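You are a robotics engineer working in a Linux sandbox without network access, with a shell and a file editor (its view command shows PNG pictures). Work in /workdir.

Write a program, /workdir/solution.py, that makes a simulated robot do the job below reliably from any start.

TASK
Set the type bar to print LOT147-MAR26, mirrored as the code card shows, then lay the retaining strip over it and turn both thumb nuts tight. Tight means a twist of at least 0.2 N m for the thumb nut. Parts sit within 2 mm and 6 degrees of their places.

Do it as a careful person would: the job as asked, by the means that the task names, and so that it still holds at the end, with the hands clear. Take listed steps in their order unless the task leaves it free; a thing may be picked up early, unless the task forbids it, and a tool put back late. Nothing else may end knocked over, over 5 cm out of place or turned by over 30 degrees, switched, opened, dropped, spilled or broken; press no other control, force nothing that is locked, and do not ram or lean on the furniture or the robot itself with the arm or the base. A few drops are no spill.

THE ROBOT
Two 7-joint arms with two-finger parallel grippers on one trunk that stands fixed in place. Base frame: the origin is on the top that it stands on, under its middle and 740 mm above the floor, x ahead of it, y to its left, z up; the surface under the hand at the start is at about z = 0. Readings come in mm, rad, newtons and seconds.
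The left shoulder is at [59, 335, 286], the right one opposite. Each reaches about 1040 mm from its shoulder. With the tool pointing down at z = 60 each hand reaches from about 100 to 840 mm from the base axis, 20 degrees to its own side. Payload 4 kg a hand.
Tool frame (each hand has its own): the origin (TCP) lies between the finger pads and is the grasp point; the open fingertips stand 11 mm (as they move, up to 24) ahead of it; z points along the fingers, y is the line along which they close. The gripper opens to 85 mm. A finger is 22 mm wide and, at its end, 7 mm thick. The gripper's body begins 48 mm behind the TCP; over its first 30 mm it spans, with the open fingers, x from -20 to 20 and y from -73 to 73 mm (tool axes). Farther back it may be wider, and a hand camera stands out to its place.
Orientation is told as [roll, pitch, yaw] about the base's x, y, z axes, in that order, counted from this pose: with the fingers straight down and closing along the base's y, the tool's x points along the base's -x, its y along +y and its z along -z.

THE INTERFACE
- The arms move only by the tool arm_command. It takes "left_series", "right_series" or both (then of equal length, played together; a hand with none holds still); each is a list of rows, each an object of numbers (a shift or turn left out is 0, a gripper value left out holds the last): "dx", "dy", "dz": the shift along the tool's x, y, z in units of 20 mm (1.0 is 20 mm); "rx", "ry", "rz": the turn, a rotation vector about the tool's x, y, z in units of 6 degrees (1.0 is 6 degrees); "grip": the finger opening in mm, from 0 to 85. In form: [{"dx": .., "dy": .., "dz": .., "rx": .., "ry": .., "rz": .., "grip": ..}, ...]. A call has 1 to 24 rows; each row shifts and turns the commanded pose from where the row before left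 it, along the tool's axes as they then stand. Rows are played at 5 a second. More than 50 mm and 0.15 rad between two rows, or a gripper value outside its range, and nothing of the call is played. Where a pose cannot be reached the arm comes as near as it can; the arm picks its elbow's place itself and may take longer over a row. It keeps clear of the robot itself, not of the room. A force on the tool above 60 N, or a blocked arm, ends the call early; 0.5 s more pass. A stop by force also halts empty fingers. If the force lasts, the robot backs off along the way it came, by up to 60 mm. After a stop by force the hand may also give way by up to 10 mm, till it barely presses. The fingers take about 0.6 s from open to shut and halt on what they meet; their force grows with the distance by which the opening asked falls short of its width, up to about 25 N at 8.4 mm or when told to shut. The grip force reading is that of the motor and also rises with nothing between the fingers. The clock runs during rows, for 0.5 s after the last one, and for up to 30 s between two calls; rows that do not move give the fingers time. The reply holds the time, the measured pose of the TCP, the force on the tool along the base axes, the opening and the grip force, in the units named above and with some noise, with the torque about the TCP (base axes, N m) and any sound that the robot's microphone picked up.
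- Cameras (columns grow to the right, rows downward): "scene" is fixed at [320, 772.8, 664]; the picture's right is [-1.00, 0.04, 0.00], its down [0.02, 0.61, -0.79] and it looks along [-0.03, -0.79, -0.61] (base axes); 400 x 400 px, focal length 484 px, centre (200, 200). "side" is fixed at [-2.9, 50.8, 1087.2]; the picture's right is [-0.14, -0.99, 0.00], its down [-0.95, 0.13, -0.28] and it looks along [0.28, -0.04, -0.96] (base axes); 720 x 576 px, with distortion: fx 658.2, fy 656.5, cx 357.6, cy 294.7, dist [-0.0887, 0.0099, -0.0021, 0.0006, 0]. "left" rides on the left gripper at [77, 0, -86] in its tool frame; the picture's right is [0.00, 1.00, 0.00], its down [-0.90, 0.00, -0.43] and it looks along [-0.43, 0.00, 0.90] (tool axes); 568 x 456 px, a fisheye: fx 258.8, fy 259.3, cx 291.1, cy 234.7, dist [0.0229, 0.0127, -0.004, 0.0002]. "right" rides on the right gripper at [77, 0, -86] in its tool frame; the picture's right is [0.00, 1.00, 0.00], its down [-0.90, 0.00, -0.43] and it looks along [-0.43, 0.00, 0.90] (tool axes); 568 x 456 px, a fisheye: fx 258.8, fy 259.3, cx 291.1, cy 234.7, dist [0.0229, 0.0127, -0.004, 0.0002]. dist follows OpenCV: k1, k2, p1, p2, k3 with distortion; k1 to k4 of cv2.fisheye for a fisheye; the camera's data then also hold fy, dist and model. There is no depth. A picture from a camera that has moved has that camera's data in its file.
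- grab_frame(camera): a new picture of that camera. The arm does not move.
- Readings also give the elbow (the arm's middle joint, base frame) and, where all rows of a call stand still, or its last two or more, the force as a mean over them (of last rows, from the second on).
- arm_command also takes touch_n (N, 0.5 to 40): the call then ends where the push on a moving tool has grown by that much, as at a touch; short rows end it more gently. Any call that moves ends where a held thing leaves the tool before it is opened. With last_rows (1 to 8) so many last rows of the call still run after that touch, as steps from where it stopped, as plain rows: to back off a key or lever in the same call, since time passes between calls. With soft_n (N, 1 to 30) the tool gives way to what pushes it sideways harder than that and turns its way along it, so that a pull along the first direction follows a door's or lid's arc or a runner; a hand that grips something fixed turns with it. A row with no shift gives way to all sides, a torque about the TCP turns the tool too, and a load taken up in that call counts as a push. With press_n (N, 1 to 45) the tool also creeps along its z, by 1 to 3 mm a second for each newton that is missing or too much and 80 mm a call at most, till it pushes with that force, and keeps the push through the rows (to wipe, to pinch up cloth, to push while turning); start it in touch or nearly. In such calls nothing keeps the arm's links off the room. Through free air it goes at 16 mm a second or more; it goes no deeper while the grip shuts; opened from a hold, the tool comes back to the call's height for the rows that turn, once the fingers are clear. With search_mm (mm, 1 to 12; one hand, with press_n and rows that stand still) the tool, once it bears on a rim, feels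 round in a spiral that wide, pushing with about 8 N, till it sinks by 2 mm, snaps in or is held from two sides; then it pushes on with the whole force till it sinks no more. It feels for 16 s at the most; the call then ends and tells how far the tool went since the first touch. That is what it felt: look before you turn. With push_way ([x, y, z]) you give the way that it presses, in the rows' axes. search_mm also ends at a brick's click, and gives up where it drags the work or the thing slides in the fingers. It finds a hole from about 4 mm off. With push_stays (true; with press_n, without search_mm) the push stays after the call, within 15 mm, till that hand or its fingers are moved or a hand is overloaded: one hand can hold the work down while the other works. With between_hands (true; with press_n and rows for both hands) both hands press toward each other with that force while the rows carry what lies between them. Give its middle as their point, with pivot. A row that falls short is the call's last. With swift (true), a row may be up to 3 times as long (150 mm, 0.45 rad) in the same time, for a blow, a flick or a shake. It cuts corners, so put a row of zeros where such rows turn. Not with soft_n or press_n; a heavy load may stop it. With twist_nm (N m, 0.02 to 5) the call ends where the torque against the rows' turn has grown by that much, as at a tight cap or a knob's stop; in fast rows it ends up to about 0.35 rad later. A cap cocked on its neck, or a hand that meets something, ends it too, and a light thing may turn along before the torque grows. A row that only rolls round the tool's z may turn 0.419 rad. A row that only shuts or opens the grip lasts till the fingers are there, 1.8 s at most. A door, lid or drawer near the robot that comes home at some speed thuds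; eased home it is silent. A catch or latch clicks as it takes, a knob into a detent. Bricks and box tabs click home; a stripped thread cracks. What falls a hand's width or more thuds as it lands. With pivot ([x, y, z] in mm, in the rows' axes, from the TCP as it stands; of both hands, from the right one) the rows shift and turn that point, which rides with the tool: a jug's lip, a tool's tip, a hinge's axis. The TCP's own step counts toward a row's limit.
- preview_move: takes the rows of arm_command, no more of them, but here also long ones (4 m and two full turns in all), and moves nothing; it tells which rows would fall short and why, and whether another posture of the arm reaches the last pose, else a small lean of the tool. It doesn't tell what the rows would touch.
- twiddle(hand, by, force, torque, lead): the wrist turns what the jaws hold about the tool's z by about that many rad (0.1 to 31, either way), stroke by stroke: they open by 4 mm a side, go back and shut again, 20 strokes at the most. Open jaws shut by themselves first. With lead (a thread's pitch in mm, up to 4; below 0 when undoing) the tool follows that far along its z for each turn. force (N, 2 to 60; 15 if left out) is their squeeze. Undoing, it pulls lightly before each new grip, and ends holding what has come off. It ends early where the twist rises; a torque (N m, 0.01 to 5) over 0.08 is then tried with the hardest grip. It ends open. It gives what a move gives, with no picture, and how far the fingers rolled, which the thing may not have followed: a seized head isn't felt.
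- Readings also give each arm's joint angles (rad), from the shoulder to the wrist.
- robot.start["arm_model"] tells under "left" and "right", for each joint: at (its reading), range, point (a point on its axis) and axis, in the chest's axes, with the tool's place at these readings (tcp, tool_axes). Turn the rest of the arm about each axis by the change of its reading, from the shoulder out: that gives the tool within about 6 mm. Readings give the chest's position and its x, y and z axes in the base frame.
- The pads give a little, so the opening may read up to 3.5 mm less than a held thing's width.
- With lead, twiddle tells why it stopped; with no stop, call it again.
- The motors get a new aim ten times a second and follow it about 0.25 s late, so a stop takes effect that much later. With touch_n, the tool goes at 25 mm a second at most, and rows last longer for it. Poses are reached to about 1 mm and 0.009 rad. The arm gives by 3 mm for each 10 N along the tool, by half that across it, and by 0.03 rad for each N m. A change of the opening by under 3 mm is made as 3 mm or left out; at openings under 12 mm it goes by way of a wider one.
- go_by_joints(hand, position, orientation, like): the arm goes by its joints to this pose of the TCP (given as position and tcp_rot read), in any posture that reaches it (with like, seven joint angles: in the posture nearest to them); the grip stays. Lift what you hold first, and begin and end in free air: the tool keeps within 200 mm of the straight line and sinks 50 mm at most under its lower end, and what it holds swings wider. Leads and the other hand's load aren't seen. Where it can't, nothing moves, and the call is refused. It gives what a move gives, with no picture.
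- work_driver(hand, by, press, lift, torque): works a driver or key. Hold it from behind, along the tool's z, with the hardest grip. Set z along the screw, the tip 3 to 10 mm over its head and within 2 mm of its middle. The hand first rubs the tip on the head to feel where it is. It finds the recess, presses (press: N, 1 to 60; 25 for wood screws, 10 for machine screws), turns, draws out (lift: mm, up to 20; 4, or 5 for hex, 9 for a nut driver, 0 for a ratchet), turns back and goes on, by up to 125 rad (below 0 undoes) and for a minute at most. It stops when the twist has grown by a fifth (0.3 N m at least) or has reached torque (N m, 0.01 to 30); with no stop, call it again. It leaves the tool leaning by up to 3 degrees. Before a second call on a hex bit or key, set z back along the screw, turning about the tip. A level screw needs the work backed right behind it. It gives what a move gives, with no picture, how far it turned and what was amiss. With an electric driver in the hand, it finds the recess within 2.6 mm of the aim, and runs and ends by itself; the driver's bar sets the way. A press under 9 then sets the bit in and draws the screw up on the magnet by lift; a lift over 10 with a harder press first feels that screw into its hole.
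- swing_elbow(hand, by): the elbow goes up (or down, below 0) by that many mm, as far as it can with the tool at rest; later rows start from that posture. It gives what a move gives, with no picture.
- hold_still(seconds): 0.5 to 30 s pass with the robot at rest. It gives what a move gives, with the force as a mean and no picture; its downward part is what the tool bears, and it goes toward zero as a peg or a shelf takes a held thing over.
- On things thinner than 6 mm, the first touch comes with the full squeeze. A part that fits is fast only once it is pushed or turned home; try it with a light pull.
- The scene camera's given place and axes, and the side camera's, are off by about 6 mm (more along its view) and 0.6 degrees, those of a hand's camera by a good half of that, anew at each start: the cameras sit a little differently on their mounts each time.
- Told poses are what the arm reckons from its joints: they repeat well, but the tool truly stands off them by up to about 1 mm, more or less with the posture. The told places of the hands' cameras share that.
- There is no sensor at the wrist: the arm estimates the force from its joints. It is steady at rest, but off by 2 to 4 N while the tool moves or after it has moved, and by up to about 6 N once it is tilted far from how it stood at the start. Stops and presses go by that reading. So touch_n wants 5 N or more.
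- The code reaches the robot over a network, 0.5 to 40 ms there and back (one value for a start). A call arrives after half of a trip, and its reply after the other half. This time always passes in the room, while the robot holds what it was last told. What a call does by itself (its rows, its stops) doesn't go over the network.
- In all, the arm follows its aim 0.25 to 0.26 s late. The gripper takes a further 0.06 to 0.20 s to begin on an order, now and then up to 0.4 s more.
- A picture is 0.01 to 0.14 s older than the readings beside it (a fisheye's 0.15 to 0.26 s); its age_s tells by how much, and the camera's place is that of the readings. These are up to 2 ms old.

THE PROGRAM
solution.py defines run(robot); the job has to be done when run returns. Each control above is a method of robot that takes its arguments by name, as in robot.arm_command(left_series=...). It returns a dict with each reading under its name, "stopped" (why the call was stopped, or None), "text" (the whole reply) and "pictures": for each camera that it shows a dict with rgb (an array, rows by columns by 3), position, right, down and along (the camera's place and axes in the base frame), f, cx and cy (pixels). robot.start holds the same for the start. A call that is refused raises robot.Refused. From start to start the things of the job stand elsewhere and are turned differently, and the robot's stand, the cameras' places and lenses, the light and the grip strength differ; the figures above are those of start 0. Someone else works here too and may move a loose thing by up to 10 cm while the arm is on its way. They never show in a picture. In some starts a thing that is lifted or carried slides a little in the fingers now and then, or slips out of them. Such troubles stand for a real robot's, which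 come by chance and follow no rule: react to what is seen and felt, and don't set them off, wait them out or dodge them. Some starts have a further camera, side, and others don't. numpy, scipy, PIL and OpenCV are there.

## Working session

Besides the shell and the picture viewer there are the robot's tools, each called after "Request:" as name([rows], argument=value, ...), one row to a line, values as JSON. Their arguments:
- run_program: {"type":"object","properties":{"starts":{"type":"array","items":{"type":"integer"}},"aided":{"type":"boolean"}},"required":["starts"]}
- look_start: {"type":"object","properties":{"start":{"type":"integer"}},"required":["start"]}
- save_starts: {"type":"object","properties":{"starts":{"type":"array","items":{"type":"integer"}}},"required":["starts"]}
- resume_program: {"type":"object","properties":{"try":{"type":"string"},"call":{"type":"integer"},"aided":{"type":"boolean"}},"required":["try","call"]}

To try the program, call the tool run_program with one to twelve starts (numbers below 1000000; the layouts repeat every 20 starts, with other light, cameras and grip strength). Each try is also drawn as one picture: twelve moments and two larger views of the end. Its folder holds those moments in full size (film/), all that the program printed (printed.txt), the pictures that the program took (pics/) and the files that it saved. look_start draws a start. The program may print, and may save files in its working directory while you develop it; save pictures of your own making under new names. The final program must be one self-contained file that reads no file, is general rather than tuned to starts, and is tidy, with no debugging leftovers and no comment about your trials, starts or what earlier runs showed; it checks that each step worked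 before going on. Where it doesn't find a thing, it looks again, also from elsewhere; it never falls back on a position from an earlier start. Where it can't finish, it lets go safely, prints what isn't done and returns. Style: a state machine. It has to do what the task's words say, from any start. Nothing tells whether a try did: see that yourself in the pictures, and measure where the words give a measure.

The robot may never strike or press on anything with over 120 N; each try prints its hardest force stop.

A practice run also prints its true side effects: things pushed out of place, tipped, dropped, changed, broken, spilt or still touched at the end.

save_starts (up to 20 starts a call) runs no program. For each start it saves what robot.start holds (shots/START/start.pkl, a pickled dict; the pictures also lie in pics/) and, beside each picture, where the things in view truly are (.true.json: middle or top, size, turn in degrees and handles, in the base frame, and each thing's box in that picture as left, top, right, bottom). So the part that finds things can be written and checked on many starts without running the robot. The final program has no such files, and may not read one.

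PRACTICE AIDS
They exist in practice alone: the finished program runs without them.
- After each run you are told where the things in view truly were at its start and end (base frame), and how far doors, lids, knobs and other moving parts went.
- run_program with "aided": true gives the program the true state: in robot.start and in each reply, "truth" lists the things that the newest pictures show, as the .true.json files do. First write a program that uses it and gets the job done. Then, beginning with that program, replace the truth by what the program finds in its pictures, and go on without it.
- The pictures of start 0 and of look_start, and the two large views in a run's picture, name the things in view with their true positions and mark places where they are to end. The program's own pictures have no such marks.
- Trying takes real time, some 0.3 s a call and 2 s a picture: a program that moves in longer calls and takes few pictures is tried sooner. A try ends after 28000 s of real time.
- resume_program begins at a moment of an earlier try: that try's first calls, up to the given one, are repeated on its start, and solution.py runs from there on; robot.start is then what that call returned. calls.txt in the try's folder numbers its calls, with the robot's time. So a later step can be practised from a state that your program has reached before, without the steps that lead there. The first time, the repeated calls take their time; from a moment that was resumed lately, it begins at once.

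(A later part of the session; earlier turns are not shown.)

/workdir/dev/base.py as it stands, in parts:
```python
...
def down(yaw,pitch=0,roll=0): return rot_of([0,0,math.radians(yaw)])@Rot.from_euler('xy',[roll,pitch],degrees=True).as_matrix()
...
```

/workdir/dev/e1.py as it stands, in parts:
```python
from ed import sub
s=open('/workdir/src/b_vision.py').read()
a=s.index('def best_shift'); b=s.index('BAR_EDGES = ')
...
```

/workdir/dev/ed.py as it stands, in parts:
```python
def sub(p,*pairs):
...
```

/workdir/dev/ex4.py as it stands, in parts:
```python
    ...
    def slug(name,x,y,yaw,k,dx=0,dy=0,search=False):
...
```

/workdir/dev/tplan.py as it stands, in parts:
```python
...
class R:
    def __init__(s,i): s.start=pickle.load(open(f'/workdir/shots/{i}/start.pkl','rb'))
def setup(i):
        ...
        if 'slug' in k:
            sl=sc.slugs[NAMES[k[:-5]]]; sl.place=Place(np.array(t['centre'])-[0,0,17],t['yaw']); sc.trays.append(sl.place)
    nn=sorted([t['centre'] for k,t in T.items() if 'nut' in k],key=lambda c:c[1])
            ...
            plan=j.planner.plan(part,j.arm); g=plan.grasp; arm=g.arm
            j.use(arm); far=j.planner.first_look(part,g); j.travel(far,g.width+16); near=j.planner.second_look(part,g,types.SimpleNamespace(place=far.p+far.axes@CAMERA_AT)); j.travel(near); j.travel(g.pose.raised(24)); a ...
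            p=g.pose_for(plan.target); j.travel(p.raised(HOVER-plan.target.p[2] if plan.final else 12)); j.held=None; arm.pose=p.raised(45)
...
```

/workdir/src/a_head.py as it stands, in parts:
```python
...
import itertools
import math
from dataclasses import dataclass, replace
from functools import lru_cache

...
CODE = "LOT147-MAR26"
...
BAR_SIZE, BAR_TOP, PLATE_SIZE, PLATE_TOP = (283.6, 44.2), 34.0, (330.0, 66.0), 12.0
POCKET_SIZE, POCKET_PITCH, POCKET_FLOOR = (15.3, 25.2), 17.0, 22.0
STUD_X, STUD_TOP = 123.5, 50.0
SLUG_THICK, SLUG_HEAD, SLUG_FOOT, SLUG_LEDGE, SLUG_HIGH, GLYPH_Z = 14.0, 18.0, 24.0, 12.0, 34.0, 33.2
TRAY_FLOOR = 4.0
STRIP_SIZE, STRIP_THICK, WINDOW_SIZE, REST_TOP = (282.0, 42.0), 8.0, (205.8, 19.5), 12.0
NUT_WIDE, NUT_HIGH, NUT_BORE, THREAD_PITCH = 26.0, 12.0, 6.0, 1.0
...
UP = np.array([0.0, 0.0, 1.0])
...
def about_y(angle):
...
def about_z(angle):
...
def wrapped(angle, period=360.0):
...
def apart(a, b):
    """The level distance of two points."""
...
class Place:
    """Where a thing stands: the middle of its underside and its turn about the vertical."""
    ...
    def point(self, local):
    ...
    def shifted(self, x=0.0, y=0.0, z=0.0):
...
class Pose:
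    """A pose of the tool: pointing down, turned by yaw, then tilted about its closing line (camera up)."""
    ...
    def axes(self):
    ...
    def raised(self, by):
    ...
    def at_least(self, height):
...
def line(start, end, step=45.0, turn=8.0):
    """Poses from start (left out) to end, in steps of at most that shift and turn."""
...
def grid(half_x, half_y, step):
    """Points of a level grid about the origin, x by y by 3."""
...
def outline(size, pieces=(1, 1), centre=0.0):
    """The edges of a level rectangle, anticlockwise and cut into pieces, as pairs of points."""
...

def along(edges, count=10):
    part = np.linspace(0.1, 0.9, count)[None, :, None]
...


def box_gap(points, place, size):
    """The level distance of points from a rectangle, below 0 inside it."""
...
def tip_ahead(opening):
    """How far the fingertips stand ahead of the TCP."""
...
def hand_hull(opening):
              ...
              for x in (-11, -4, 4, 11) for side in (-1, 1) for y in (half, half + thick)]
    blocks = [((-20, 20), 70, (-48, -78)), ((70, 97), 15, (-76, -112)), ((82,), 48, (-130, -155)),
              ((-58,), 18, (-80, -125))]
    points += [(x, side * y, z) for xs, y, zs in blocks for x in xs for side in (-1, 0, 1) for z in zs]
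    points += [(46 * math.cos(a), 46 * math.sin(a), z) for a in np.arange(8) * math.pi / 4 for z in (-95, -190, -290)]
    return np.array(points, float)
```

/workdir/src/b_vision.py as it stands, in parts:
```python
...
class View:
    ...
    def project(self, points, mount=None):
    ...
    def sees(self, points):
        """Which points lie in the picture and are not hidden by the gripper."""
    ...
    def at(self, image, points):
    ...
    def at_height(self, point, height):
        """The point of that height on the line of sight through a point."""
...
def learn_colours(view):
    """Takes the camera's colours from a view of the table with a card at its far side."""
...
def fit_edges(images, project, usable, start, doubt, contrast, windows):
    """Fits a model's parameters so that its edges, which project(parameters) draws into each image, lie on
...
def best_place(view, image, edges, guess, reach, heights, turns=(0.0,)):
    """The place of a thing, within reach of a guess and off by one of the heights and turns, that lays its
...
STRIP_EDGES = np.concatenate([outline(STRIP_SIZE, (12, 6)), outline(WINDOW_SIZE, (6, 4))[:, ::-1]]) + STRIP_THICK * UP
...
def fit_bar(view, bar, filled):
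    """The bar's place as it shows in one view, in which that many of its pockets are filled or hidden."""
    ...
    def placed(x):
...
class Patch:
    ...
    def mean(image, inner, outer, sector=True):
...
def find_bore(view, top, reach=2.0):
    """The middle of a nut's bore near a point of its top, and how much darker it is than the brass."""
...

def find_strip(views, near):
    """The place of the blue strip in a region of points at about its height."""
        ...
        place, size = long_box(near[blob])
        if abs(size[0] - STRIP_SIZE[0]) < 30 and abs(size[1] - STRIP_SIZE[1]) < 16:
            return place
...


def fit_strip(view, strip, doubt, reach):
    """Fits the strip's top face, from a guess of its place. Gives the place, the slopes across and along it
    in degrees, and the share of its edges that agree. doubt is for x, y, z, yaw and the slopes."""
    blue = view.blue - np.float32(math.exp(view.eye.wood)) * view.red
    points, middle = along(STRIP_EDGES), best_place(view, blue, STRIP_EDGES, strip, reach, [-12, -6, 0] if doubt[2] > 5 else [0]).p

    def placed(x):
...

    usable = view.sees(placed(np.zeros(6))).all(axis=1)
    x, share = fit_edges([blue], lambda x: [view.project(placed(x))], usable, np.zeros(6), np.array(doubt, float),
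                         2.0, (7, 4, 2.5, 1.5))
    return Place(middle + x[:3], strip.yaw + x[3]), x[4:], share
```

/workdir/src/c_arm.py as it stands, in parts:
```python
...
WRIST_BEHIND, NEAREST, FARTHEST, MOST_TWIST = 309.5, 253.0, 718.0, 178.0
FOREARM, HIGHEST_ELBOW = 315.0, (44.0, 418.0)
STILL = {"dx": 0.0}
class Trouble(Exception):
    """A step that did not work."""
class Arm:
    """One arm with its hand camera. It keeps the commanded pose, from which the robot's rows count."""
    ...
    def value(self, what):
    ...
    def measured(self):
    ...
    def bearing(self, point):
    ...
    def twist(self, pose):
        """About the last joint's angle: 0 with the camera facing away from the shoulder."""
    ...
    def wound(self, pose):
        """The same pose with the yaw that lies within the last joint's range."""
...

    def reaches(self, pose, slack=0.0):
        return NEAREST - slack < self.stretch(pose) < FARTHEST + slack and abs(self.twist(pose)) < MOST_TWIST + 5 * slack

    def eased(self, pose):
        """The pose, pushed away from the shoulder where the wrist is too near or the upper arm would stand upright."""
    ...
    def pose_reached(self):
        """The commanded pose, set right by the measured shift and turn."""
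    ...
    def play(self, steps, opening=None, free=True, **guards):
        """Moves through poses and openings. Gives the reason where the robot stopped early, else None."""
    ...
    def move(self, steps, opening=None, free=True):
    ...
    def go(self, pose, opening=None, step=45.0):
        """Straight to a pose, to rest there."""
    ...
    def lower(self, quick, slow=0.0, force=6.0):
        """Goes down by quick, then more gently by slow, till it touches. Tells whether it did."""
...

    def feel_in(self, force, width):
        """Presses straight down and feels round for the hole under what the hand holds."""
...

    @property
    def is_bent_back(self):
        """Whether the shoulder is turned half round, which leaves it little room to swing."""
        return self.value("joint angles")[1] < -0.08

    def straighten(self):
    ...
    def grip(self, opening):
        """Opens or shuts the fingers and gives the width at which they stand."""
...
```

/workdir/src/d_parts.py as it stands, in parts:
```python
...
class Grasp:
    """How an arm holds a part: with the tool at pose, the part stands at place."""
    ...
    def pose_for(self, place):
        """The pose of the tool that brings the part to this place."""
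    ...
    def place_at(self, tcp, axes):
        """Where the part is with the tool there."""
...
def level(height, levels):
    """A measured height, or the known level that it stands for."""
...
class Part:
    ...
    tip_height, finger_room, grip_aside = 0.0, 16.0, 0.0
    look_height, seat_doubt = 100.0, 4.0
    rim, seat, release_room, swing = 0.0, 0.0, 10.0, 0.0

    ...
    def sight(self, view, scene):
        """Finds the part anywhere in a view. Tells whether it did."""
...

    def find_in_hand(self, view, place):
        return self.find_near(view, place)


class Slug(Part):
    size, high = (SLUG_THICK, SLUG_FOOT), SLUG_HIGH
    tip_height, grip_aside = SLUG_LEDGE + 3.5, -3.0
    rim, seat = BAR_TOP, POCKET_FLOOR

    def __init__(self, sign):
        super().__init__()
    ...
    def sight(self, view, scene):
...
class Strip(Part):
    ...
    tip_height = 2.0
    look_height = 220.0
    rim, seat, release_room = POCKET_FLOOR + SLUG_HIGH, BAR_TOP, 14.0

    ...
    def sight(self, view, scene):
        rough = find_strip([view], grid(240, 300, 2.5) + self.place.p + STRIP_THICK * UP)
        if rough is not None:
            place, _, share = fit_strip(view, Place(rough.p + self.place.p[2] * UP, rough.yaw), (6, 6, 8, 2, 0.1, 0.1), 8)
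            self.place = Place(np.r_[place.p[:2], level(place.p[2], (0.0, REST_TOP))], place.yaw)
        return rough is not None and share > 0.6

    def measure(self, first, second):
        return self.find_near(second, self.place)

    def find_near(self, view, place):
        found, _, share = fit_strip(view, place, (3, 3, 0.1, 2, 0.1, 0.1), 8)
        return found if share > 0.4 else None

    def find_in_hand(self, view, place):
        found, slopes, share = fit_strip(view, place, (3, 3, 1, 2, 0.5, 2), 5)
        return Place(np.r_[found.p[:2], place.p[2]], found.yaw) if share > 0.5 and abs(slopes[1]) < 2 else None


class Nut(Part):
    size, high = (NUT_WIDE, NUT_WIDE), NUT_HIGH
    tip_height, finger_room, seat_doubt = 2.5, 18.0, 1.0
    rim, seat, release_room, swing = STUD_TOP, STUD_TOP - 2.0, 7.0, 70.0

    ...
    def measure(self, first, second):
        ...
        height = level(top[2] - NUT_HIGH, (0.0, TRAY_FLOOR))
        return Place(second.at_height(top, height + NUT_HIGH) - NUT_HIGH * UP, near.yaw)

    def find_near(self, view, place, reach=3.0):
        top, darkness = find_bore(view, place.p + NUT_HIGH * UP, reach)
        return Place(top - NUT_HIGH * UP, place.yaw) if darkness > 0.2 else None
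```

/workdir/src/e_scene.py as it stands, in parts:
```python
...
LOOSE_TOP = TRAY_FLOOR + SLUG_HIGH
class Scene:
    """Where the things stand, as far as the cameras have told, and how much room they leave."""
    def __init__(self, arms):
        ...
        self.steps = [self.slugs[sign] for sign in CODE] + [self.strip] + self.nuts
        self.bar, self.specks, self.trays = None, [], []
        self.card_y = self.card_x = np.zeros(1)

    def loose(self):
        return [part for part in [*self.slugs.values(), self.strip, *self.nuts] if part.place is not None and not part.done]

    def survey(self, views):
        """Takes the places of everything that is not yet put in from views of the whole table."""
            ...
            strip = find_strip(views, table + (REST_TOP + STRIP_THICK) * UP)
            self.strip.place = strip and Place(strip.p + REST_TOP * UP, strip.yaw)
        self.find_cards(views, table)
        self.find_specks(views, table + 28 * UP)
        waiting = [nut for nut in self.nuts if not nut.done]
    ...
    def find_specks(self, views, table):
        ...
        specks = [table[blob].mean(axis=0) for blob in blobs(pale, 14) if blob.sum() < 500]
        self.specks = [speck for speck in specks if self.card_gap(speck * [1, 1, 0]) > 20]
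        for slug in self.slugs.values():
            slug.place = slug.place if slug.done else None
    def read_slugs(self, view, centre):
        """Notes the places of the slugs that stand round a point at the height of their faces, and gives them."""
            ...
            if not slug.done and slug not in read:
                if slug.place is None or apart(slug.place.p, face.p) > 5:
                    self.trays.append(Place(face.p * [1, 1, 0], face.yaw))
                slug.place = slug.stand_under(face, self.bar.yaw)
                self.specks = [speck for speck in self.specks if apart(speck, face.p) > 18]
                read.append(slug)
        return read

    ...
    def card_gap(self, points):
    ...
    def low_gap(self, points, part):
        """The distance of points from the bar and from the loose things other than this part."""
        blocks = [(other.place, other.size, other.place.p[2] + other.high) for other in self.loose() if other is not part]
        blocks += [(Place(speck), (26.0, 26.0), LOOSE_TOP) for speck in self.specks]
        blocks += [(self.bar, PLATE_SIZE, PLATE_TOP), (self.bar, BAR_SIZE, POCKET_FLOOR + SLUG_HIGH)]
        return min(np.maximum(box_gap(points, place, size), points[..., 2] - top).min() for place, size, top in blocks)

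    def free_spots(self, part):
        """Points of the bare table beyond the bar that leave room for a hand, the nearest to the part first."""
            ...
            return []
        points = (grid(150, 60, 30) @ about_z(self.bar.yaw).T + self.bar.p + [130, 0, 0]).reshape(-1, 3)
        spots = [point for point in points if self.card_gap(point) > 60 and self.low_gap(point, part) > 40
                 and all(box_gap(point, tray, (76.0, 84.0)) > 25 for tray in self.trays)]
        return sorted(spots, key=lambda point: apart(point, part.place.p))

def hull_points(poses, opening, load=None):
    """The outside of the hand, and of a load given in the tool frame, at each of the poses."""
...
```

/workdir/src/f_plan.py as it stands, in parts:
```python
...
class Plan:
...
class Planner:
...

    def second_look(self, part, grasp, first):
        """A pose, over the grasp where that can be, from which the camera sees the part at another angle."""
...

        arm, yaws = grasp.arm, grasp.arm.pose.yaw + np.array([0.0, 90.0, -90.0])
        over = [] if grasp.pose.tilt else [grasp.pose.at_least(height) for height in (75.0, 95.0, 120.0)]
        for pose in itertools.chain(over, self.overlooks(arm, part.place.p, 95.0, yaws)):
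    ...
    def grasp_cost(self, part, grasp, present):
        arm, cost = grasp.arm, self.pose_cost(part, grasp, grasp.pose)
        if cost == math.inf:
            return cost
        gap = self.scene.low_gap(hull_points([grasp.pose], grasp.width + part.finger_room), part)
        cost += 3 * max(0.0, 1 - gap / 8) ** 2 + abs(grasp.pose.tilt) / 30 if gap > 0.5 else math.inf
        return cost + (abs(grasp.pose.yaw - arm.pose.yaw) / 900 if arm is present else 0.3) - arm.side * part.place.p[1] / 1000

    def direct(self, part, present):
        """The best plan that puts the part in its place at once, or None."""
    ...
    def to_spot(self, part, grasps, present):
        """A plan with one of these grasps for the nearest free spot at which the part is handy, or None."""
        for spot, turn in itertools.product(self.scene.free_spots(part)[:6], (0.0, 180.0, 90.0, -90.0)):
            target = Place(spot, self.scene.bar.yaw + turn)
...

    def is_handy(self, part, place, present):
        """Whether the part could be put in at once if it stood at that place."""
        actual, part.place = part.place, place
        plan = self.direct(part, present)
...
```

```bash
cd /workdir; cp -r src src_bak1; cd dev; cat > e2.py <<'EOF'
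from ed import sub
sub('a_head.py',
'import math\nfrom dataclasses', 'import math\nfrom contextlib import suppress\nfrom dataclasses',
'STRIP_SIZE, STRIP_THICK, WINDOW_SIZE, REST_TOP = (282.0, 42.0), 8.0, (205.8, 19.5), 12.0',
'STRIP_SIZE, STRIP_THICK, WINDOW_SIZE, REST_SIZE, REST_TOP = (282.0, 42.0), 8.0, (205.8, 19.5), (172.0, 60.0), 12.0',
'''def along(edges, count=10):''',
'''def block(size, bottom, top):
    """The corners of an upright box."""
    return np.concatenate([outline(size)[:, 0] + height * UP for height in (bottom, top)])


def along(edges, count=10):''',
'''    blocks = [((-20, 20), 70, (-48, -78)), ((70, 97), 15, (-76, -112)), ((82,), 48, (-130, -155)),
              ((-58,), 18, (-80, -125))]
    points += [(x, side * y, z) for xs, y, zs in blocks for x in xs for side in (-1, 0, 1) for z in zs]
    points += [(46 * math.cos(a), 46 * math.sin(a), z) for a in np.arange(8) * math.pi / 4 for z in (-95, -190, -290)]
''','''    blocks = [((-20, 20), 70, (-48, -78)), ((70, 97), 15, (-76, -112)), ((82,), 48, (-130, -155)),
              ((-58,), 18, (-80, -102, -125))]
    points += [(x, y, z) for xs, wide, zs in blocks for x in xs for y in np.linspace(-wide, wide, 3 + wide // 12) for z in zs]
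    points += [(46 * math.cos(a), 46 * math.sin(a), z) for a in np.arange(8) * math.pi / 4 for z in (-95, -125, -190, -290)]
''')

sub('b_vision.py',
'''def find_strip(views, near):''',
'''def unevenness(view, top):
    """How much the light varies from the bore outward over a nut: little on its flat top, much round its collar."""
    radii, bearings = np.arange(5.0, 10.1, 0.5), np.radians(np.arange(0, 360, 15))
    spokes = radii[:, None, None] * np.stack([np.cos(bearings), np.sin(bearings), 0 * bearings], axis=-1)
    light = view.at(view.log_light, top + spokes)
    return np.median(np.std(light - np.vander(radii, 2) @ np.polyfit(radii, light, 1), axis=0))


def fit_silhouette(views, shapes, places, reach):
    """Tries shapes, each a list of convex solids, at places, shifted within reach, on the slug-coloured patches of
    the views. Gives the pale area that the best one covers less the other area, that as a share, its index and place."""
    half, trials = 45, []
    for place in places:
        field = grid(half + reach, half + reach, 1.0) + place.p
        tones = [view.at(view.tone, field) for view in views]
        pale = [np.clip(np.minimum(tone - 0.25, 1.1 - tone) / 0.15, -1, 1).astype(np.float32) * view.sees(field)
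                for view, tone in zip(views, tones)]
        for index, solids in enumerate(shapes):
            shadows = np.zeros((len(views), 2 * half + 1, 2 * half + 1), np.float32)
            for (view, shadow), solid in itertools.product(zip(views, shadows), solids):
                corners = (view.at_height(place.point(solid), place.p[2]) - place.p)[:, 1::-1] + half
                cv2.fillConvexPoly(shadow, cv2.convexHull(np.round(16 * corners).astype(np.int32)), 1.0, shift=4)
            score = sum(cv2.matchTemplate(image, shadow, cv2.TM_CCORR) for image, shadow in zip(pale, shadows))
            i, j = np.unravel_index(np.argmax(score), score.shape)
            trials.append((score[i, j], score[i, j] / shadows.sum(), index, Place(place.p + [i - reach, j - reach, 0], place.yaw)))
    return max(trials, key=lambda trial: trial[0])


def find_strip(views, near):''',
'''        if abs(size[0] - STRIP_SIZE[0]) < 30 and abs(size[1] - STRIP_SIZE[1]) < 16:''',
'''        if 0.85 < size[0] / STRIP_SIZE[0] < 1.25 and 0.6 < size[1] / STRIP_SIZE[1] < 1.6:''',
'''def fit_strip(view, strip, doubt, reach):
    """Fits the strip's top face, from a guess of its place. Gives the place, the slopes across and along it
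    in degrees, and the share of its edges that agree. doubt is for x, y, z, yaw and the slopes."""
    blue = view.blue - np.float32(math.exp(view.eye.wood)) * view.red
    points, middle = along(STRIP_EDGES), best_place(view, blue, STRIP_EDGES, strip, reach, [-12, -6, 0] if doubt[2] > 5 else [0]).p
''','''def fit_strip(views, strip, doubt, reach, heights=(0.0,)):
    """Fits the strip's top face, from a guess of its place. Gives the place, the slopes across and along it
    in degrees, and the share of its edges that agree. doubt is for x, y, z, yaw and the slopes."""
    blues = [view.blue - np.float32(math.exp(view.eye.wood)) * view.red for view in views]
    points, middle = along(STRIP_EDGES), best_place(views[0], blues[0], STRIP_EDGES, strip, reach, heights).p
''',
'''    usable = view.sees(placed(np.zeros(6))).all(axis=1)
    x, share = fit_edges([blue], lambda x: [view.project(placed(x))], usable, np.zeros(6), np.array(doubt, float),
                         2.0, (7, 4, 2.5, 1.5))
''','''    usable = np.concatenate([view.sees(placed(np.zeros(6))).all(axis=1) for view in views])
    x, share = fit_edges(blues, lambda x: [view.project(placed(x)) for view in views], usable, np.zeros(6),
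                         np.array(doubt, float), 2.0, (7, 4, 2.5, 1.5))
''')

sub('c_arm.py',
'FOREARM, HIGHEST_ELBOW = 315.0, (44.0, 418.0)', 'UPPER_ARM, FOREARM, HIGHEST_ELBOW, MOST_BEND = 420.0, 315.0, (44.0, 418.0), 105.0',
'''    def reaches(self, pose, slack=0.0):
        return NEAREST - slack < self.stretch(pose) < FARTHEST + slack and abs(self.twist(pose)) < MOST_TWIST + 5 * slack
''','''    def bend(self, pose):
        """The angle between forearm and tool, with the elbow up."""
        wrist, stretch = pose.p - WRIST_BEHIND * pose.axes[:, 2] - self.shoulder, self.stretch(pose)
        dip = math.degrees(math.acos((FOREARM ** 2 + stretch ** 2 - UPPER_ARM ** 2) / (2 * FOREARM * stretch))
                           - math.asin(wrist[2] / stretch))
        forearm = (about_z(self.bearing(wrist + self.shoulder)) @ about_y(dip))[:, 0]
        return math.degrees(math.acos(np.clip(forearm @ pose.axes[:, 2], -1, 1)))

    def reaches(self, pose, slack=0.0):
        return (NEAREST - slack < self.stretch(pose) < FARTHEST + slack and abs(self.twist(pose)) < MOST_TWIST + 5 * slack
                and self.bend(pose) < MOST_BEND + slack)
''',
'''    def feel_in(self, force, width):''',
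'''    def roll(self, by, torque):
        """Turns about the vertical by that angle, or till the twist has grown by that much. Tells whether it has."""
        start = self.pose
        stopped = self.play(line(start, replace(start, yaw=start.yaw + by)), free=False, twist_nm=torque)
        if stopped:
            self.pose = replace(start, yaw=self.pose.yaw)
            self.tcp, self.axes = self.pose.p, self.pose.axes
        return bool(stopped)

    def feel_in(self, force, width):''',
'''    def is_bent_back(self):
        """Whether the shoulder is turned half round, which leaves it little room to swing."""
        return self.value("joint angles")[1] < -0.08
''','''    def is_contorted(self):
        """Whether shoulder or wrist is turned half round, which leaves the arm little room to swing."""
        joints = self.value("joint angles")
        return joints[1] < -0.08 or abs(joints[4]) > 2.0 or joints[5] < 0.0
''')

sub('d_parts.py',
'''    look_height, seat_doubt = 100.0, 4.0
''','''    look_height, seat_doubt, play = 100.0, 4.0, 1.3
''',
'''    def find_in_hand(self, view, place):
        return self.find_near(view, place)


class Slug''','''    def find_in_hand(self, view, place):
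        """The same for the part in the fingers."""
        raise NotImplementedError

    def sits_at(self, view, place):
        seen = self.find_near(view, place)
        return seen is not None and apart(seen.p, place.p) < 1.8 and abs(wrapped(seen.yaw - place.yaw)) < 6


class Slug''',
'''    look_height = 220.0
''','''    look_height, play = 220.0, 1.5
''',
'''        rough = find_strip([view], grid(240, 300, 2.5) + self.place.p + STRIP_THICK * UP)
        if rough is not None:
            place, _, share = fit_strip(view, Place(rough.p + self.place.p[2] * UP, rough.yaw), (6, 6, 8, 2, 0.1, 0.1), 8)
            self.place = Place(np.r_[place.p[:2], level(place.p[2], (0.0, REST_TOP))], place.yaw)
        return rough is not None and share > 0.6

    def measure(self, first, second):
        return self.find_near(second, self.place)

    def find_near(self, view, place):
        found, _, share = fit_strip(view, place, (3, 3, 0.1, 2, 0.1, 0.1), 8)
        return found if share > 0.4 else None

    def find_in_hand(self, view, place):
        found, slopes, share = fit_strip(view, place, (3, 3, 1, 2, 0.5, 2), 5)
        return Place(np.r_[found.p[:2], place.p[2]], found.yaw) if share > 0.5 and abs(slopes[1]) < 2 else None
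''','''        rough = find_strip([view], grid(240, 300, 2.5) + self.place.p + STRIP_THICK * UP)
        if rough is None:
            return False
        self.place, _, share = fit_strip([view], rough, (6, 6, 8, 2, 3, 3), 20, np.arange(0.0, 61.0, 6.0))
        return share > 0.5

    def measure(self, first, second):
        found, _, share = fit_strip([first, second], self.place, (3, 3, 4, 2, 3, 3), 4)
        height = level(found.p[2], (0.0, REST_TOP, BAR_TOP))
        return Place(np.r_[found.p[:2], height], found.yaw) if share > 0.5 else None

    def find_near(self, view, place):
        found, _, share = fit_strip([view], place, (3, 3, 0.1, 2, 0.1, 0.1), 8)
        return found if share > 0.4 else None

    def find_in_hand(self, view, place):
        found, slopes, share = fit_strip([view], place, (3, 3, 1, 2, 0.5, 2), 5)
        if share > 0.5 and abs(slopes[1]) > 2:
            raise Trouble("the retaining strip hangs askew in the fingers")
        return Place(np.r_[found.p[:2], place.p[2]], found.yaw) if share > 0.5 else None
''',
'''    tip_height, finger_room, seat_doubt = 2.5, 18.0, 1.0
''','''    tip_height, finger_room, seat_doubt, play = 2.5, 18.0, 1.0, 2.5
''',
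'''        return Place(second.at_height(top, height + NUT_HIGH) - NUT_HIGH * UP, near.yaw)

    def find_near(self, view, place, reach=3.0):
        top, darkness = find_bore(view, place.p + NUT_HIGH * UP, reach)
        return Place(top - NUT_HIGH * UP, place.yaw) if darkness > 0.2 else None
''','''        return Place(first.at_height(sighted.p + NUT_HIGH * UP, height + NUT_HIGH) - NUT_HIGH * UP, near.yaw)

    def find_near(self, view, place, reach=3.0):
        top, darkness = find_bore(view, place.p + NUT_HIGH * UP, reach)
        return Place(top - NUT_HIGH * UP, place.yaw) if darkness > 0.2 else None

    def find_in_hand(self, view, place):
        return self.find_near(view, place, 5.0)

    def is_upside_down(self, views):
        return np.mean([unevenness(view, self.place.p + NUT_HIGH * UP) for view in views]) > 0.038

    def sits_at(self, view, place):
        """Whether brass hides the blue strip all round the stud."""
        ring = np.concatenate([Place(place.p, turn).point([[6.0, 0.0, 9.0], [9.0, 0.0, 9.0]]) for turn in range(0, 360, 15)])
        return np.mean(view.at(view.tone, ring) < 0.6) > 0.85


@dataclass(frozen=True, eq=False)
class Posture:
    """A way to lie. The part's convex solids are spun about its axis and leaned over by the first of leans; the
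    further leans lead back to upright, each with the fingers on that width and that far clear of the table."""
    kind: str
    upright: tuple
    spin: float
    leans: tuple
    width: float = 0.0
    clear: float = 0.0

    @property
    def leaned(self):
        return np.array(self.upright) @ (about_y(self.leans[0]) @ about_z(self.spin)).T

    @property
    def origin(self):
        """Where the upright part's own origin lies, from the middle of the underside."""
        low, high = self.leaned.min(axis=(0, 1)), self.leaned.max(axis=(0, 1))
        return -np.r_[(low + high)[:2] / 2, low[2]]

    @property
    def solids(self):
        return self.leaned + self.origin


SLUG_SOLIDS = (block((SLUG_THICK, SLUG_FOOT), 0.0, SLUG_LEDGE), block((SLUG_THICK, SLUG_HEAD), SLUG_LEDGE, SLUG_HIGH))
EDGE_LEAN = 90 + math.degrees(math.atan2((SLUG_FOOT - SLUG_HEAD) / 2, SLUG_HIGH - SLUG_LEDGE))
SLUG_POSTURES = [Posture("slug", SLUG_SOLIDS, 0.0, (0.0,)),
                 Posture("slug", SLUG_SOLIDS, 0.0, (90.0, 0.0), SLUG_HEAD, SLUG_LEDGE + 1.5),
                 Posture("slug", SLUG_SOLIDS, 90.0, (EDGE_LEAN, 0.0), SLUG_THICK, 8.0),
                 Posture("slug", SLUG_SOLIDS, 90.0, (180.0, EDGE_LEAN, 0.0), SLUG_THICK, 8.0)]
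NUT_UPSIDE_DOWN = Posture("thumb nut", (block((NUT_WIDE, NUT_WIDE), 0.0, NUT_HIGH),), 0.0, (180.0, 90.0, 0.0), NUT_WIDE, 1.5)
TURNING_TILT = 56.0


class Fallen(Part):
    """A slug or nut that has to be brought to a free spot and stood up there."""
    tip_height = 2.0

    def __init__(self, posture, place):
        super().__init__()
        self.posture, self.place, self.name = posture, place, f"fallen {posture.kind}"
        *self.size, self.high = np.ptp(posture.solids, axis=(0, 1))

    @classmethod
    def slug_in(cls, views, point, floors):
        """The slug that the views show near a point, lying at one of these heights, or None."""
        shapes = [posture.solids for posture in SLUG_POSTURES]
        places = [Place(np.r_[point[:2], floor], yaw) for floor in floors for yaw in range(0, 360, 15)]
        rough = fit_silhouette(views, shapes, places, 24)[3]
        places = [Place(np.r_[rough.p[:2], floor], yaw) for floor in floors for yaw in range(0, 360, 5)]
        _, share, index, place = fit_silhouette(views, shapes, places, 10)
        return cls(SLUG_POSTURES[index], place) if share > 0.6 else None

    @property
    def is_upright(self):
        return len(self.posture.leans) == 1

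    def grasps(self, arm):
        return []

    def other_grasps(self, arm):
        turns = np.arange(0.0, 360.0, 45.0 if self.posture.kind == "thumb nut" else 90.0)
        return [self.grasp(arm, turn, tilt, self.size[0 if turn % 180 else 1]) for turn in turns for tilt in (0.0, -15.0, 15.0)]

    def turning(self, arm):
        """The grasp for turning the part over, the part in its next posture and the same hold on that."""
        def tcp_height(tilt, clear):
            return clear + tip_ahead(now.width) * math.cos(math.radians(tilt)) + 11 * abs(math.sin(math.radians(tilt)))

        def hold(tcp, tilt):
            return Grasp(arm, arm.wound(Pose(self.place.point(tcp), self.place.yaw, tilt)), self.place, now.width)

        now, then = self.posture, replace(self.posture, leans=self.posture.leans[1:])
        turn = then.leans[0] - now.leans[0]
        tcp, rotation = tcp_height(TURNING_TILT, 1.5) * UP, about_y(turn)
        missing = tcp_height(TURNING_TILT + turn, now.clear) - (rotation @ (tcp - now.origin) + then.origin)[2]
        tcp[0] = missing / rotation[2, 0]
        return hold(tcp, TURNING_TILT), Fallen(then, self.place), hold(rotation @ (tcp - now.origin) + then.origin, TURNING_TILT + turn)
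''')

sub('e_scene.py',
'''        self.bar, self.specks, self.trays = None, [], []
''','''        self.bar, self.rest, self.tray_points = None, None, []
        self.specks, self.lumps, self.failed_grasps = [], [], []
''',
'''    def loose(self):
        return [part for part in [*self.slugs.values(), self.strip, *self.nuts] if part.place is not None and not part.done]

''','',
'''            self.strip.place = strip and Place(strip.p + REST_TOP * UP, strip.yaw)
''','''            self.strip.place = strip and Place(strip.p + REST_TOP * UP, strip.yaw)
            self.rest = self.rest or self.strip.place
''',
'''        self.specks = [speck for speck in specks if self.card_gap(speck * [1, 1, 0]) > 20]
''','''        self.specks, self.lumps = [speck for speck in specks if self.card_gap(speck * [1, 1, 0]) > 20], []
        self.tray_points = self.tray_points or [speck for speck in self.specks
                                                if sum(apart(speck, other) < 65 for other in self.specks) > 2]
''',
'''                if slug.place is None or apart(slug.place.p, face.p) > 5:
                    self.trays.append(Place(face.p * [1, 1, 0], face.yaw))
''','',
'''                self.specks = [speck for speck in self.specks if apart(speck, face.p) > 18]
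''','''                self.specks = [speck for speck in self.specks if apart(speck, face.p) > 18]
                self.lumps = [lump for lump in self.lumps if apart(lump, face.p) > 18]
''',
'''        blocks = [(other.place, other.size, other.place.p[2] + other.high) for other in self.loose() if other is not part]
        blocks += [(Place(speck), (26.0, 26.0), LOOSE_TOP) for speck in self.specks]
        blocks += [(self.bar, PLATE_SIZE, PLATE_TOP), (self.bar, BAR_SIZE, POCKET_FLOOR + SLUG_HIGH)]
''','''        others = [other for other in [*self.slugs.values(), self.strip, *self.nuts] if other.place is not None and other is not part]
        blocks = [(other.place, other.size, other.place.p[2] + other.high) for other in others]
        blocks += [(Place(speck), (26.0, 26.0), LOOSE_TOP) for speck in self.specks + self.lumps]
        blocks += [(self.bar, PLATE_SIZE, PLATE_TOP), (self.bar, BAR_SIZE, BAR_TOP)]
        blocks += [(self.bar.shifted(end * STUD_X), (12.0, 12.0), STUD_TOP) for end in (-1, 1)]
        blocks += [(self.rest, REST_SIZE, REST_TOP)] if self.rest else []
''',
'''"""The distance of points from the bar and from the loose things other than this part."""''',
'''"""The distance of points from the low things on the table other than this part."""''',
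'''        points = (grid(150, 60, 30) @ about_z(self.bar.yaw).T + self.bar.p + [130, 0, 0]).reshape(-1, 3)
''','''        points = (grid(180, 60, 30) @ about_z(self.bar.yaw).T + self.bar.p + [130, 0, 0]).reshape(-1, 3)
''',
'''                 and all(box_gap(point, tray, (76.0, 84.0)) > 25 for tray in self.trays)]
''','''                 and all(apart(point, other) > 72 for other in self.tray_points)]
''',
'''    def free_spots(self, part):''',
'''    def floors(self, point):
        """The heights at which a thing near this point may lie."""
        tops = [(self.bar, PLATE_SIZE, PLATE_TOP), (self.bar, BAR_SIZE, BAR_TOP), (self.rest, REST_SIZE, REST_TOP),
                (self.strip.place, STRIP_SIZE, REST_TOP + STRIP_THICK)]
        near = {top for place, size, top in tops if place is not None and box_gap(point, place, size) < 12}
        return sorted(near | {0.0, TRAY_FLOOR})

    def free_spots(self, part):''')

sub('f_plan.py',
'''        arm, cost = grasp.arm, self.pose_cost(part, grasp, grasp.pose)
        if cost == math.inf:
            return cost
        gap = self.scene.low_gap(hull_points([grasp.pose], grasp.width + part.finger_room), part)
        cost += 3 * max(0.0, 1 - gap / 8) ** 2 + abs(grasp.pose.tilt) / 30 if gap > 0.5 else math.inf
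''','''        arm, cost = grasp.arm, self.pose_cost(part, grasp, grasp.pose)
        failures = sum(apart(pose.p, grasp.pose.p) < 12 and abs(wrapped(pose.yaw - grasp.pose.yaw, 180)) < 20
                       for pose in self.scene.failed_grasps)
        if cost == math.inf or failures > 1:
            return math.inf
        gap = self.scene.low_gap(hull_points([grasp.pose], grasp.width + part.finger_room), part)
        cost += 3 * max(0.0, 1 - gap / 8) ** 2 + abs(grasp.pose.tilt) / 30 + 2 * failures if gap > 0.5 else math.inf
''',
'''self.scene.free_spots(part)[:6], (0.0''', '''self.scene.free_spots(part)[:15], (0.0''',
'''        """Whether the part could be put in at once if it stood at that place."""
''','''        """Whether the part could be put in at once, or stood up, if it were at that place."""
        if isinstance(part, Fallen):
            return self.turning_arm(Fallen(part.posture, place), present) is not None
''',
'''    def is_handy(self, part, place, present):''',
'''    def can_stand_up(self, fallen, arm):
        if fallen.is_upright:
            return True
        grasp, following, turned = fallen.turning(arm)
        poses = [grasp.pose, *line(grasp.pose, turned.pose, turn=25.0)]
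        return (all(self.pose_cost(fallen, grasp, pose) < 0.5 for pose in poses) and abs(turned.pose.yaw - grasp.pose.yaw) < 1
                and self.scene.low_gap(hull_points([grasp.pose, turned.pose], grasp.width + fallen.finger_room), fallen) > 5
                and self.can_stand_up(following, arm))

    def turning_arm(self, fallen, present):
        """An arm that can stand a fallen part up where it lies, or None."""
        return next((arm for arm in sorted(self.scene.arms, key=lambda arm: arm is not present) if self.can_stand_up(fallen, arm)), None)

    def is_handy(self, part, place, present):''')
EOF
python e2.py
cat > /workdir/src/g_job.py <<'EOF'


# ---------------------------------------------------------------- the job

MOST_TROUBLES = 24
TIGHT_TORQUE, TIGHT_PROOFS = 0.2, 6


class Job:
    """The state machine. Each state is a method that gives the next state, or None at the end."""

    def __init__(self, robot):
        self.robot = robot
        self.failures = (Trouble, robot.Refused, ValueError, cv2.error)
        self.arms = [Arm(name, robot) for name in ("left", "right")]
        self.scene = Scene(self.arms)
        self.planner = Planner(self.scene)
        self.arm, self.part, self.plan, self.held = self.arms[0], None, None, None
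        self.troubles, self.doubts = 0, []

    def run(self):
        state = self.begin
        while state is not None:
            try:
                state = self.give_up() if self.troubles > MOST_TROUBLES else state()
            except self.failures as trouble:
                self.count_trouble(trouble)
                state = self.recover

    def count_trouble(self, what):
        print(what)
        self.troubles += 1
        if self.part is not None:
            self.part.troubles += 1

    # -------- moves

    def travel(self, goal, opening=None):
        arm, load = self.arm, None
        if self.held is not None:
            load = (self.part.corners(self.held.place) - self.held.pose.p) @ self.held.pose.axes
        arm.move(self.planner.route(arm, goal, self.held.width if self.held else opening or arm.opening, load), opening)

    def park(self):
        if np.linalg.norm(self.arm.pose.p - self.arm.parking.p) > 20:
            self.travel(self.arm.parking)
        if self.arm.is_contorted:
            self.arm.straighten()

    def use(self, arm):
        if arm is not self.arm:
            self.park()
            self.arm = arm

    def view_from(self, pose, opening=None):
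        self.travel(pose, opening)
        return self.arm.view()

    def view_of(self, point, height):
        """A view from above a point, by the arm on that side if it can."""
        for arm in sorted(self.arms, key=lambda arm: -arm.side * point[1] - 100 * (arm is self.arm)):
            for pose in self.planner.overlooks(arm, point, height, (90 * arm.side, 180, -90 * arm.side, 0)):
                self.use(arm)
                return self.view_from(pose, 60.0)
        return None

    def take(self, grasp):
        """Comes down round the part and closes on it."""
        self.use(grasp.arm)
        part, arm = self.part, self.arm
        clear = max(12.0, part.high - part.tip_height + 6)
        self.travel(grasp.pose.raised(clear), grasp.width + part.finger_room)
        self.scene.failed_grasps.append(grasp.pose)
        if arm.lower(clear):
            if arm.pose.p[2] - grasp.pose.p[2] > 4:
                raise Trouble(f"the fingers touched something beside the {part.name}")
            arm.go(arm.pose.raised(1.0))
        if not -3.5 < arm.grip(0.0) - grasp.width < 2.0:
            raise Trouble(f"the fingers did not close on the {part.name}")
        self.scene.failed_grasps.pop()
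        self.held = grasp

    def lift(self):
        rise = max(LOOSE_TOP + TRAVEL_GAP + 2 - self.held.place.p[2], 28.0)
        self.arm.move(line(self.arm.pose, self.arm.pose.raised(rise), 12.0))

    def let_go(self):
        self.arm.grip(self.held.width + self.part.release_room)
        self.held = None
        self.arm.move(line(self.arm.pose, self.arm.pose.raised(30.0), 15.0))

    def look_in_hand(self, allowed, adopt):
        """Checks that the part sits in the fingers as reckoned, within that much, and may adopt what is seen.
        Every third try goes by the reckoning alone, in case that the light deceives."""
        view, expected = self.arm.view(), self.held.place_at(*self.arm.measured())
        seen = self.part.find_in_hand(view, expected) if self.part.troubles % 3 < 2 else None
        if seen is not None and apart(seen.p, expected.p) > allowed:
            raise Trouble(f"the {self.part.name} has shifted in the fingers")
        if seen is not None and adopt:
            self.held = replace(self.held, pose=self.arm.pose_reached(), place=seen)
        return view

    def sits_at(self, target):
        """Whether the part shows at that place, at a first or a second look."""
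        pose, opening = self.plan.grasp.pose_for(target), self.plan.grasp.width + self.part.release_room
        looks = [pose.raised(45.0), replace(pose, p=pose.p + pose.axes @ [0.0, 30.0, -75.0])]
        return any(self.part.sits_at(self.view_from(look, opening), target) for look in looks)

    def stroke(self, start, turn_a_row):
        """Turns the nut clockwise, by little enough for the fingers to pass the end slug, and goes back open."""
        nut, end = self.part, replace(start, yaw=start.yaw - self.part.swing)
        self.arm.move([start, 0.0, *line(start, end, turn=turn_a_row), end, NUT_WIDE + nut.release_room,
                       *line(end, start, turn=23.5)], free=False)

    def nut_resists(self, start):
        """Whether a stroke meets the twist of a tight nut."""
        nut, arm = self.part, self.arm
        if abs(arm.grip(0.0) - NUT_WIDE) > 3.5:
            raise Trouble(f"the fingers did not close on the {nut.name}")
        resisted = arm.roll(-nut.swing, TIGHT_TORQUE)
        arm.move([NUT_WIDE + nut.release_room, *line(arm.pose, start), start, start])
        return resisted

    # -------- states: finding things

    def begin(self):
        for arm in self.arms:
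            learn_colours(arm.view(self.robot.start["pictures"][arm.name]))
        self.use(self.arms[1])
        self.park()
        return self.survey

    def survey(self):
        """Looks over the whole table, each hand over its half."""
        views, self.plan = [], None
        for arm in sorted(self.arms, key=lambda arm: arm is not self.arm):
            self.use(arm)
            shift = 40.0 * (self.troubles % 3 - 1) if self.troubles else 0.0
            for y in (150.0 + shift, 380.0 + shift):
                pose = arm.wound(Pose(np.array([340.0, y * arm.side, 290.0]), 90 * arm.side))
                views.append(self.view_from(arm.eased(pose), 85.0))
        self.scene.survey(views)
        return self.calibrate

    def calibrate(self):
        """Lets each hand look at the empty bar from several sides, to learn its camera's mount and the bar's place."""
        bar = self.scene.bar
        for arm in sorted((arm for arm in self.arms if arm.bar is None), key=lambda arm: arm is not self.arm):
            self.use(arm)
            sides = [(110, 90 * arm.side), (-20, 90 * arm.side), (-20, 180), (-90, -90 * arm.side)]
            poses = [arm.eased(arm.wound(Pose(bar.p + [0.0, y * arm.side, 115.0], yaw))) for y, yaw in sides]
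            views = [self.view_from(pose, 60.0) for pose in poses]
            mount, place, share = calibrate(views[2:] + views[:2], bar)
            if share < 0.7:
                raise Trouble(f"the {arm.name} camera's views of the bar do not agree")
            arm.eye.mount, arm.bar = mount, place
            self.scene.bar = place
        return self.choose_part

    def choose_part(self):
        self.part, self.plan = next((part for part in self.scene.steps if not part.done), None), None
        if self.part is None:
            return self.finish
        if self.arm.is_contorted:
            self.park()
        if self.part.place is not None:
            return self.find_part
        if isinstance(self.part, Slug) and self.scene.specks + self.scene.lumps:
            return self.search if self.scene.specks else self.examine
        raise Trouble(f"the {self.part.name} is not in sight")

    def search(self):
        """Reads the next group of specks. One that shows no sign is kept as a lump."""
        specks = self.scene.specks
        groups = [[other for other in specks if apart(other, speck) < 110] for speck in specks]
        centre = np.mean(max(groups, key=len), axis=0) * [1, 1, 0] + (TRAY_FLOOR + GLYPH_Z) * UP
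        view = self.view_of(centre, 125.0)
        self.scene.lumps.append(specks.pop(np.argmin([apart(speck, centre) for speck in specks])))
        if view is not None:
            self.scene.read_slugs(view, centre)
        return self.choose_part

    def examine(self):
        """Looks from two sides at a lump, which may be a fallen slug."""
        lump = self.scene.lumps.pop()
        views = [self.view_of(lump + [0.0, aside, 0.0], 110.0) for aside in (-50.0, 50.0)]
        views = [view for view in views if view is not None]
        for view in views:
            self.scene.read_slugs(view, lump * [1, 1, 0] + (TRAY_FLOOR + GLYPH_Z) * UP)
        fallen = Fallen.slug_in(views, lump, self.scene.floors(lump)) if views and self.part.place is None else None
        if fallen is None or (fallen.is_upright and fallen.place.p[2] <= TRAY_FLOOR):
            return self.choose_part
        self.count_trouble("a slug has fallen")
        self.scene.lumps = [other for other in self.scene.lumps if apart(other, fallen.place.p) > 25]
        self.part = fallen
        return self.pick_up

    def find_part(self):
        """Looks at the part from above and then from where the hand comes down, which gives its height too."""
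        part, expected = self.part, self.part.place
        grasp = self.planner.plan(part, self.arm).grasp
        self.use(grasp.arm)
        first = self.view_from(self.planner.first_look(part, grasp), grasp.width + part.finger_room)
        if not part.sight(first, self.scene):
            raise Trouble(f"the {part.name} is no longer where it was")
        if apart(part.place.p, expected.p) > 30:
            self.count_trouble(f"the {part.name} has moved")
            return self.find_part
        grasp = self.planner.plan(part, self.arm).grasp
        second = self.view_from(self.planner.second_look(part, self.arm, grasp, first))
        place = part.measure(first, second)
        if place is None:
            self.count_trouble(f"the {part.name} has moved")
            return self.find_part
        part.place = place
        if isinstance(part, Nut) and part.is_upside_down([first, second]):
            self.count_trouble(f"the {part.name} lies upside down")
            self.part, part.place = Fallen(NUT_UPSIDE_DOWN, place), None
        return self.pick_up

    # -------- states: moving things

    def pick_up(self):
        plan = self.planner.plan(self.part, self.arm)
        self.take(plan.grasp)
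        self.plan = plan
        if plan.final:
            self.look_in_hand(6.0, adopt=not isinstance(self.part, Nut))
        self.lift()
        return self.carry if plan.final else self.set_down

    def carry(self):
        """Brings the part over its place and looks how it sits in the fingers."""
        part, arm, target = self.part, self.arm, self.plan.target
        self.travel(self.held.pose_for(target).raised(HOVER - target.p[2]))
        view = self.look_in_hand(part.play, adopt=isinstance(part, Strip))
        if isinstance(part, Slug):
            shift = fit_bar(view, arm.bar, CODE.index(part.sign) + 2).p - arm.bar.p
            self.plan = replace(self.plan, target=Place(target.p + shift, target.yaw))
        return self.put_in

    def put_in(self):
        """Lowers the part into its place, feeling for the way in where it meets a rim."""
        part, arm = self.part, self.arm
        seated = self.held.pose_for(self.plan.target)
        above = part.rim - part.seat + 4
        arm.go(seated.raised(above), step=10.0)
        touched = arm.lower(0.0, above + 3)
        if touched and arm.pose.p[2] - seated.p[2] > part.seat_doubt:
            arm.feel_in(8, 3)
        if abs(arm.pose.p[2] - seated.p[2]) > part.seat_doubt + 2:
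            raise Trouble(f"the {part.name} did not go in")
        if isinstance(part, Nut):
            return self.run_down
        self.let_go()
        return self.check_seat

    def check_seat(self):
        """Looks whether the part sits in its place. A nut that does is taken again to be run down."""
        part, target = self.part, self.plan.target
        if not self.sits_at(target):
            self.count_trouble(f"the {part.name} is not in its place")
            return self.survey
        if isinstance(part, Nut):
            seated = self.plan.grasp.pose_for(target)
            self.travel(seated.raised(16.0))
            if self.arm.lower(16.0):
                raise Trouble(f"the fingers touched something beside the {part.name}")
            return self.run_down
        part.place, part.done = target, True
        return self.choose_part

    def run_down(self):
        """Turns the nut down its free thread, with the hand following it."""
        nut, self.held = self.part, None
        free_thread, sink = nut.seat - BAR_TOP - STRIP_THICK, THREAD_PITCH * nut.swing / 360
        start = Pose(np.r_[self.arm.pose.p[:2], self.plan.grasp.pose_for(self.plan.target).p[2]], self.arm.pose.yaw)
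        for count in range(1, math.ceil(free_thread / sink) + 3):
            self.stroke(start.raised(-min(count * sink, free_thread)), 23.5)
        return self.tighten

    def tighten(self):
        """Goes on with slow strokes till the nut has resisted with the full twist again and again."""
        nut, start, proofs = self.part, self.arm.pose, 0
        for _ in range(30):
            proofs += self.nut_resists(start)
            self.stroke(start, 4.5)
            self.stroke(start, 4.5)
            if proofs == TIGHT_PROOFS:
                break
        else:
            self.doubts.append(f"the {nut.name} is not proved tight")
        self.arm.move(line(start, start.raised(35.0), 15.0))
        nut.place, nut.done = self.plan.target, True
        return self.choose_part

    def set_down(self):
        """Stands the part on a free spot, from which it is taken anew."""
        part, target = self.part, self.plan.target
        self.travel(self.held.pose_for(target).raised(16.0))
        self.arm.lower(10.0, 12.0)
        self.let_go()
        part.place, self.plan = target, None
        if isinstance(part, Fallen):
            return self.survey if part.is_upright else self.turn_over
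        return self.find_part

    def turn_over(self):
        """Takes a fallen part with the hand tilted, to set it down in its next posture."""
        arm = self.planner.turning_arm(self.part, self.arm)
        if arm is None:
            raise Trouble(f"no hand can stand the {self.part.name} up")
        grasp, following, turned = self.part.turning(arm)
        self.take(grasp)
        self.lift()
        self.part, self.held, self.plan = following, turned, Plan(0.0, turned, turned.place, False)
        return self.set_down

    # -------- states: troubles and the end

    def holds_part(self):
        return self.held is not None and abs(self.arm.grip(0.0) - self.held.width) < 4

    def free_hand(self):
        arm, self.held = self.arm, None
        arm.grip(min(85.0, max(arm.opening, arm.value("gripper_width") + 8)))
        arm.go(arm.pose.at_least(100.0), step=15.0)

    def recover(self):
        """Sets down what the hand still holds; else frees the hand and looks where things are now."""
        arm = self.arm
        if self.holds_part():
            arm.go(arm.pose.raised(max(0.0, HOVER - self.held.place_at(*arm.measured()).p[2])), step=15.0)
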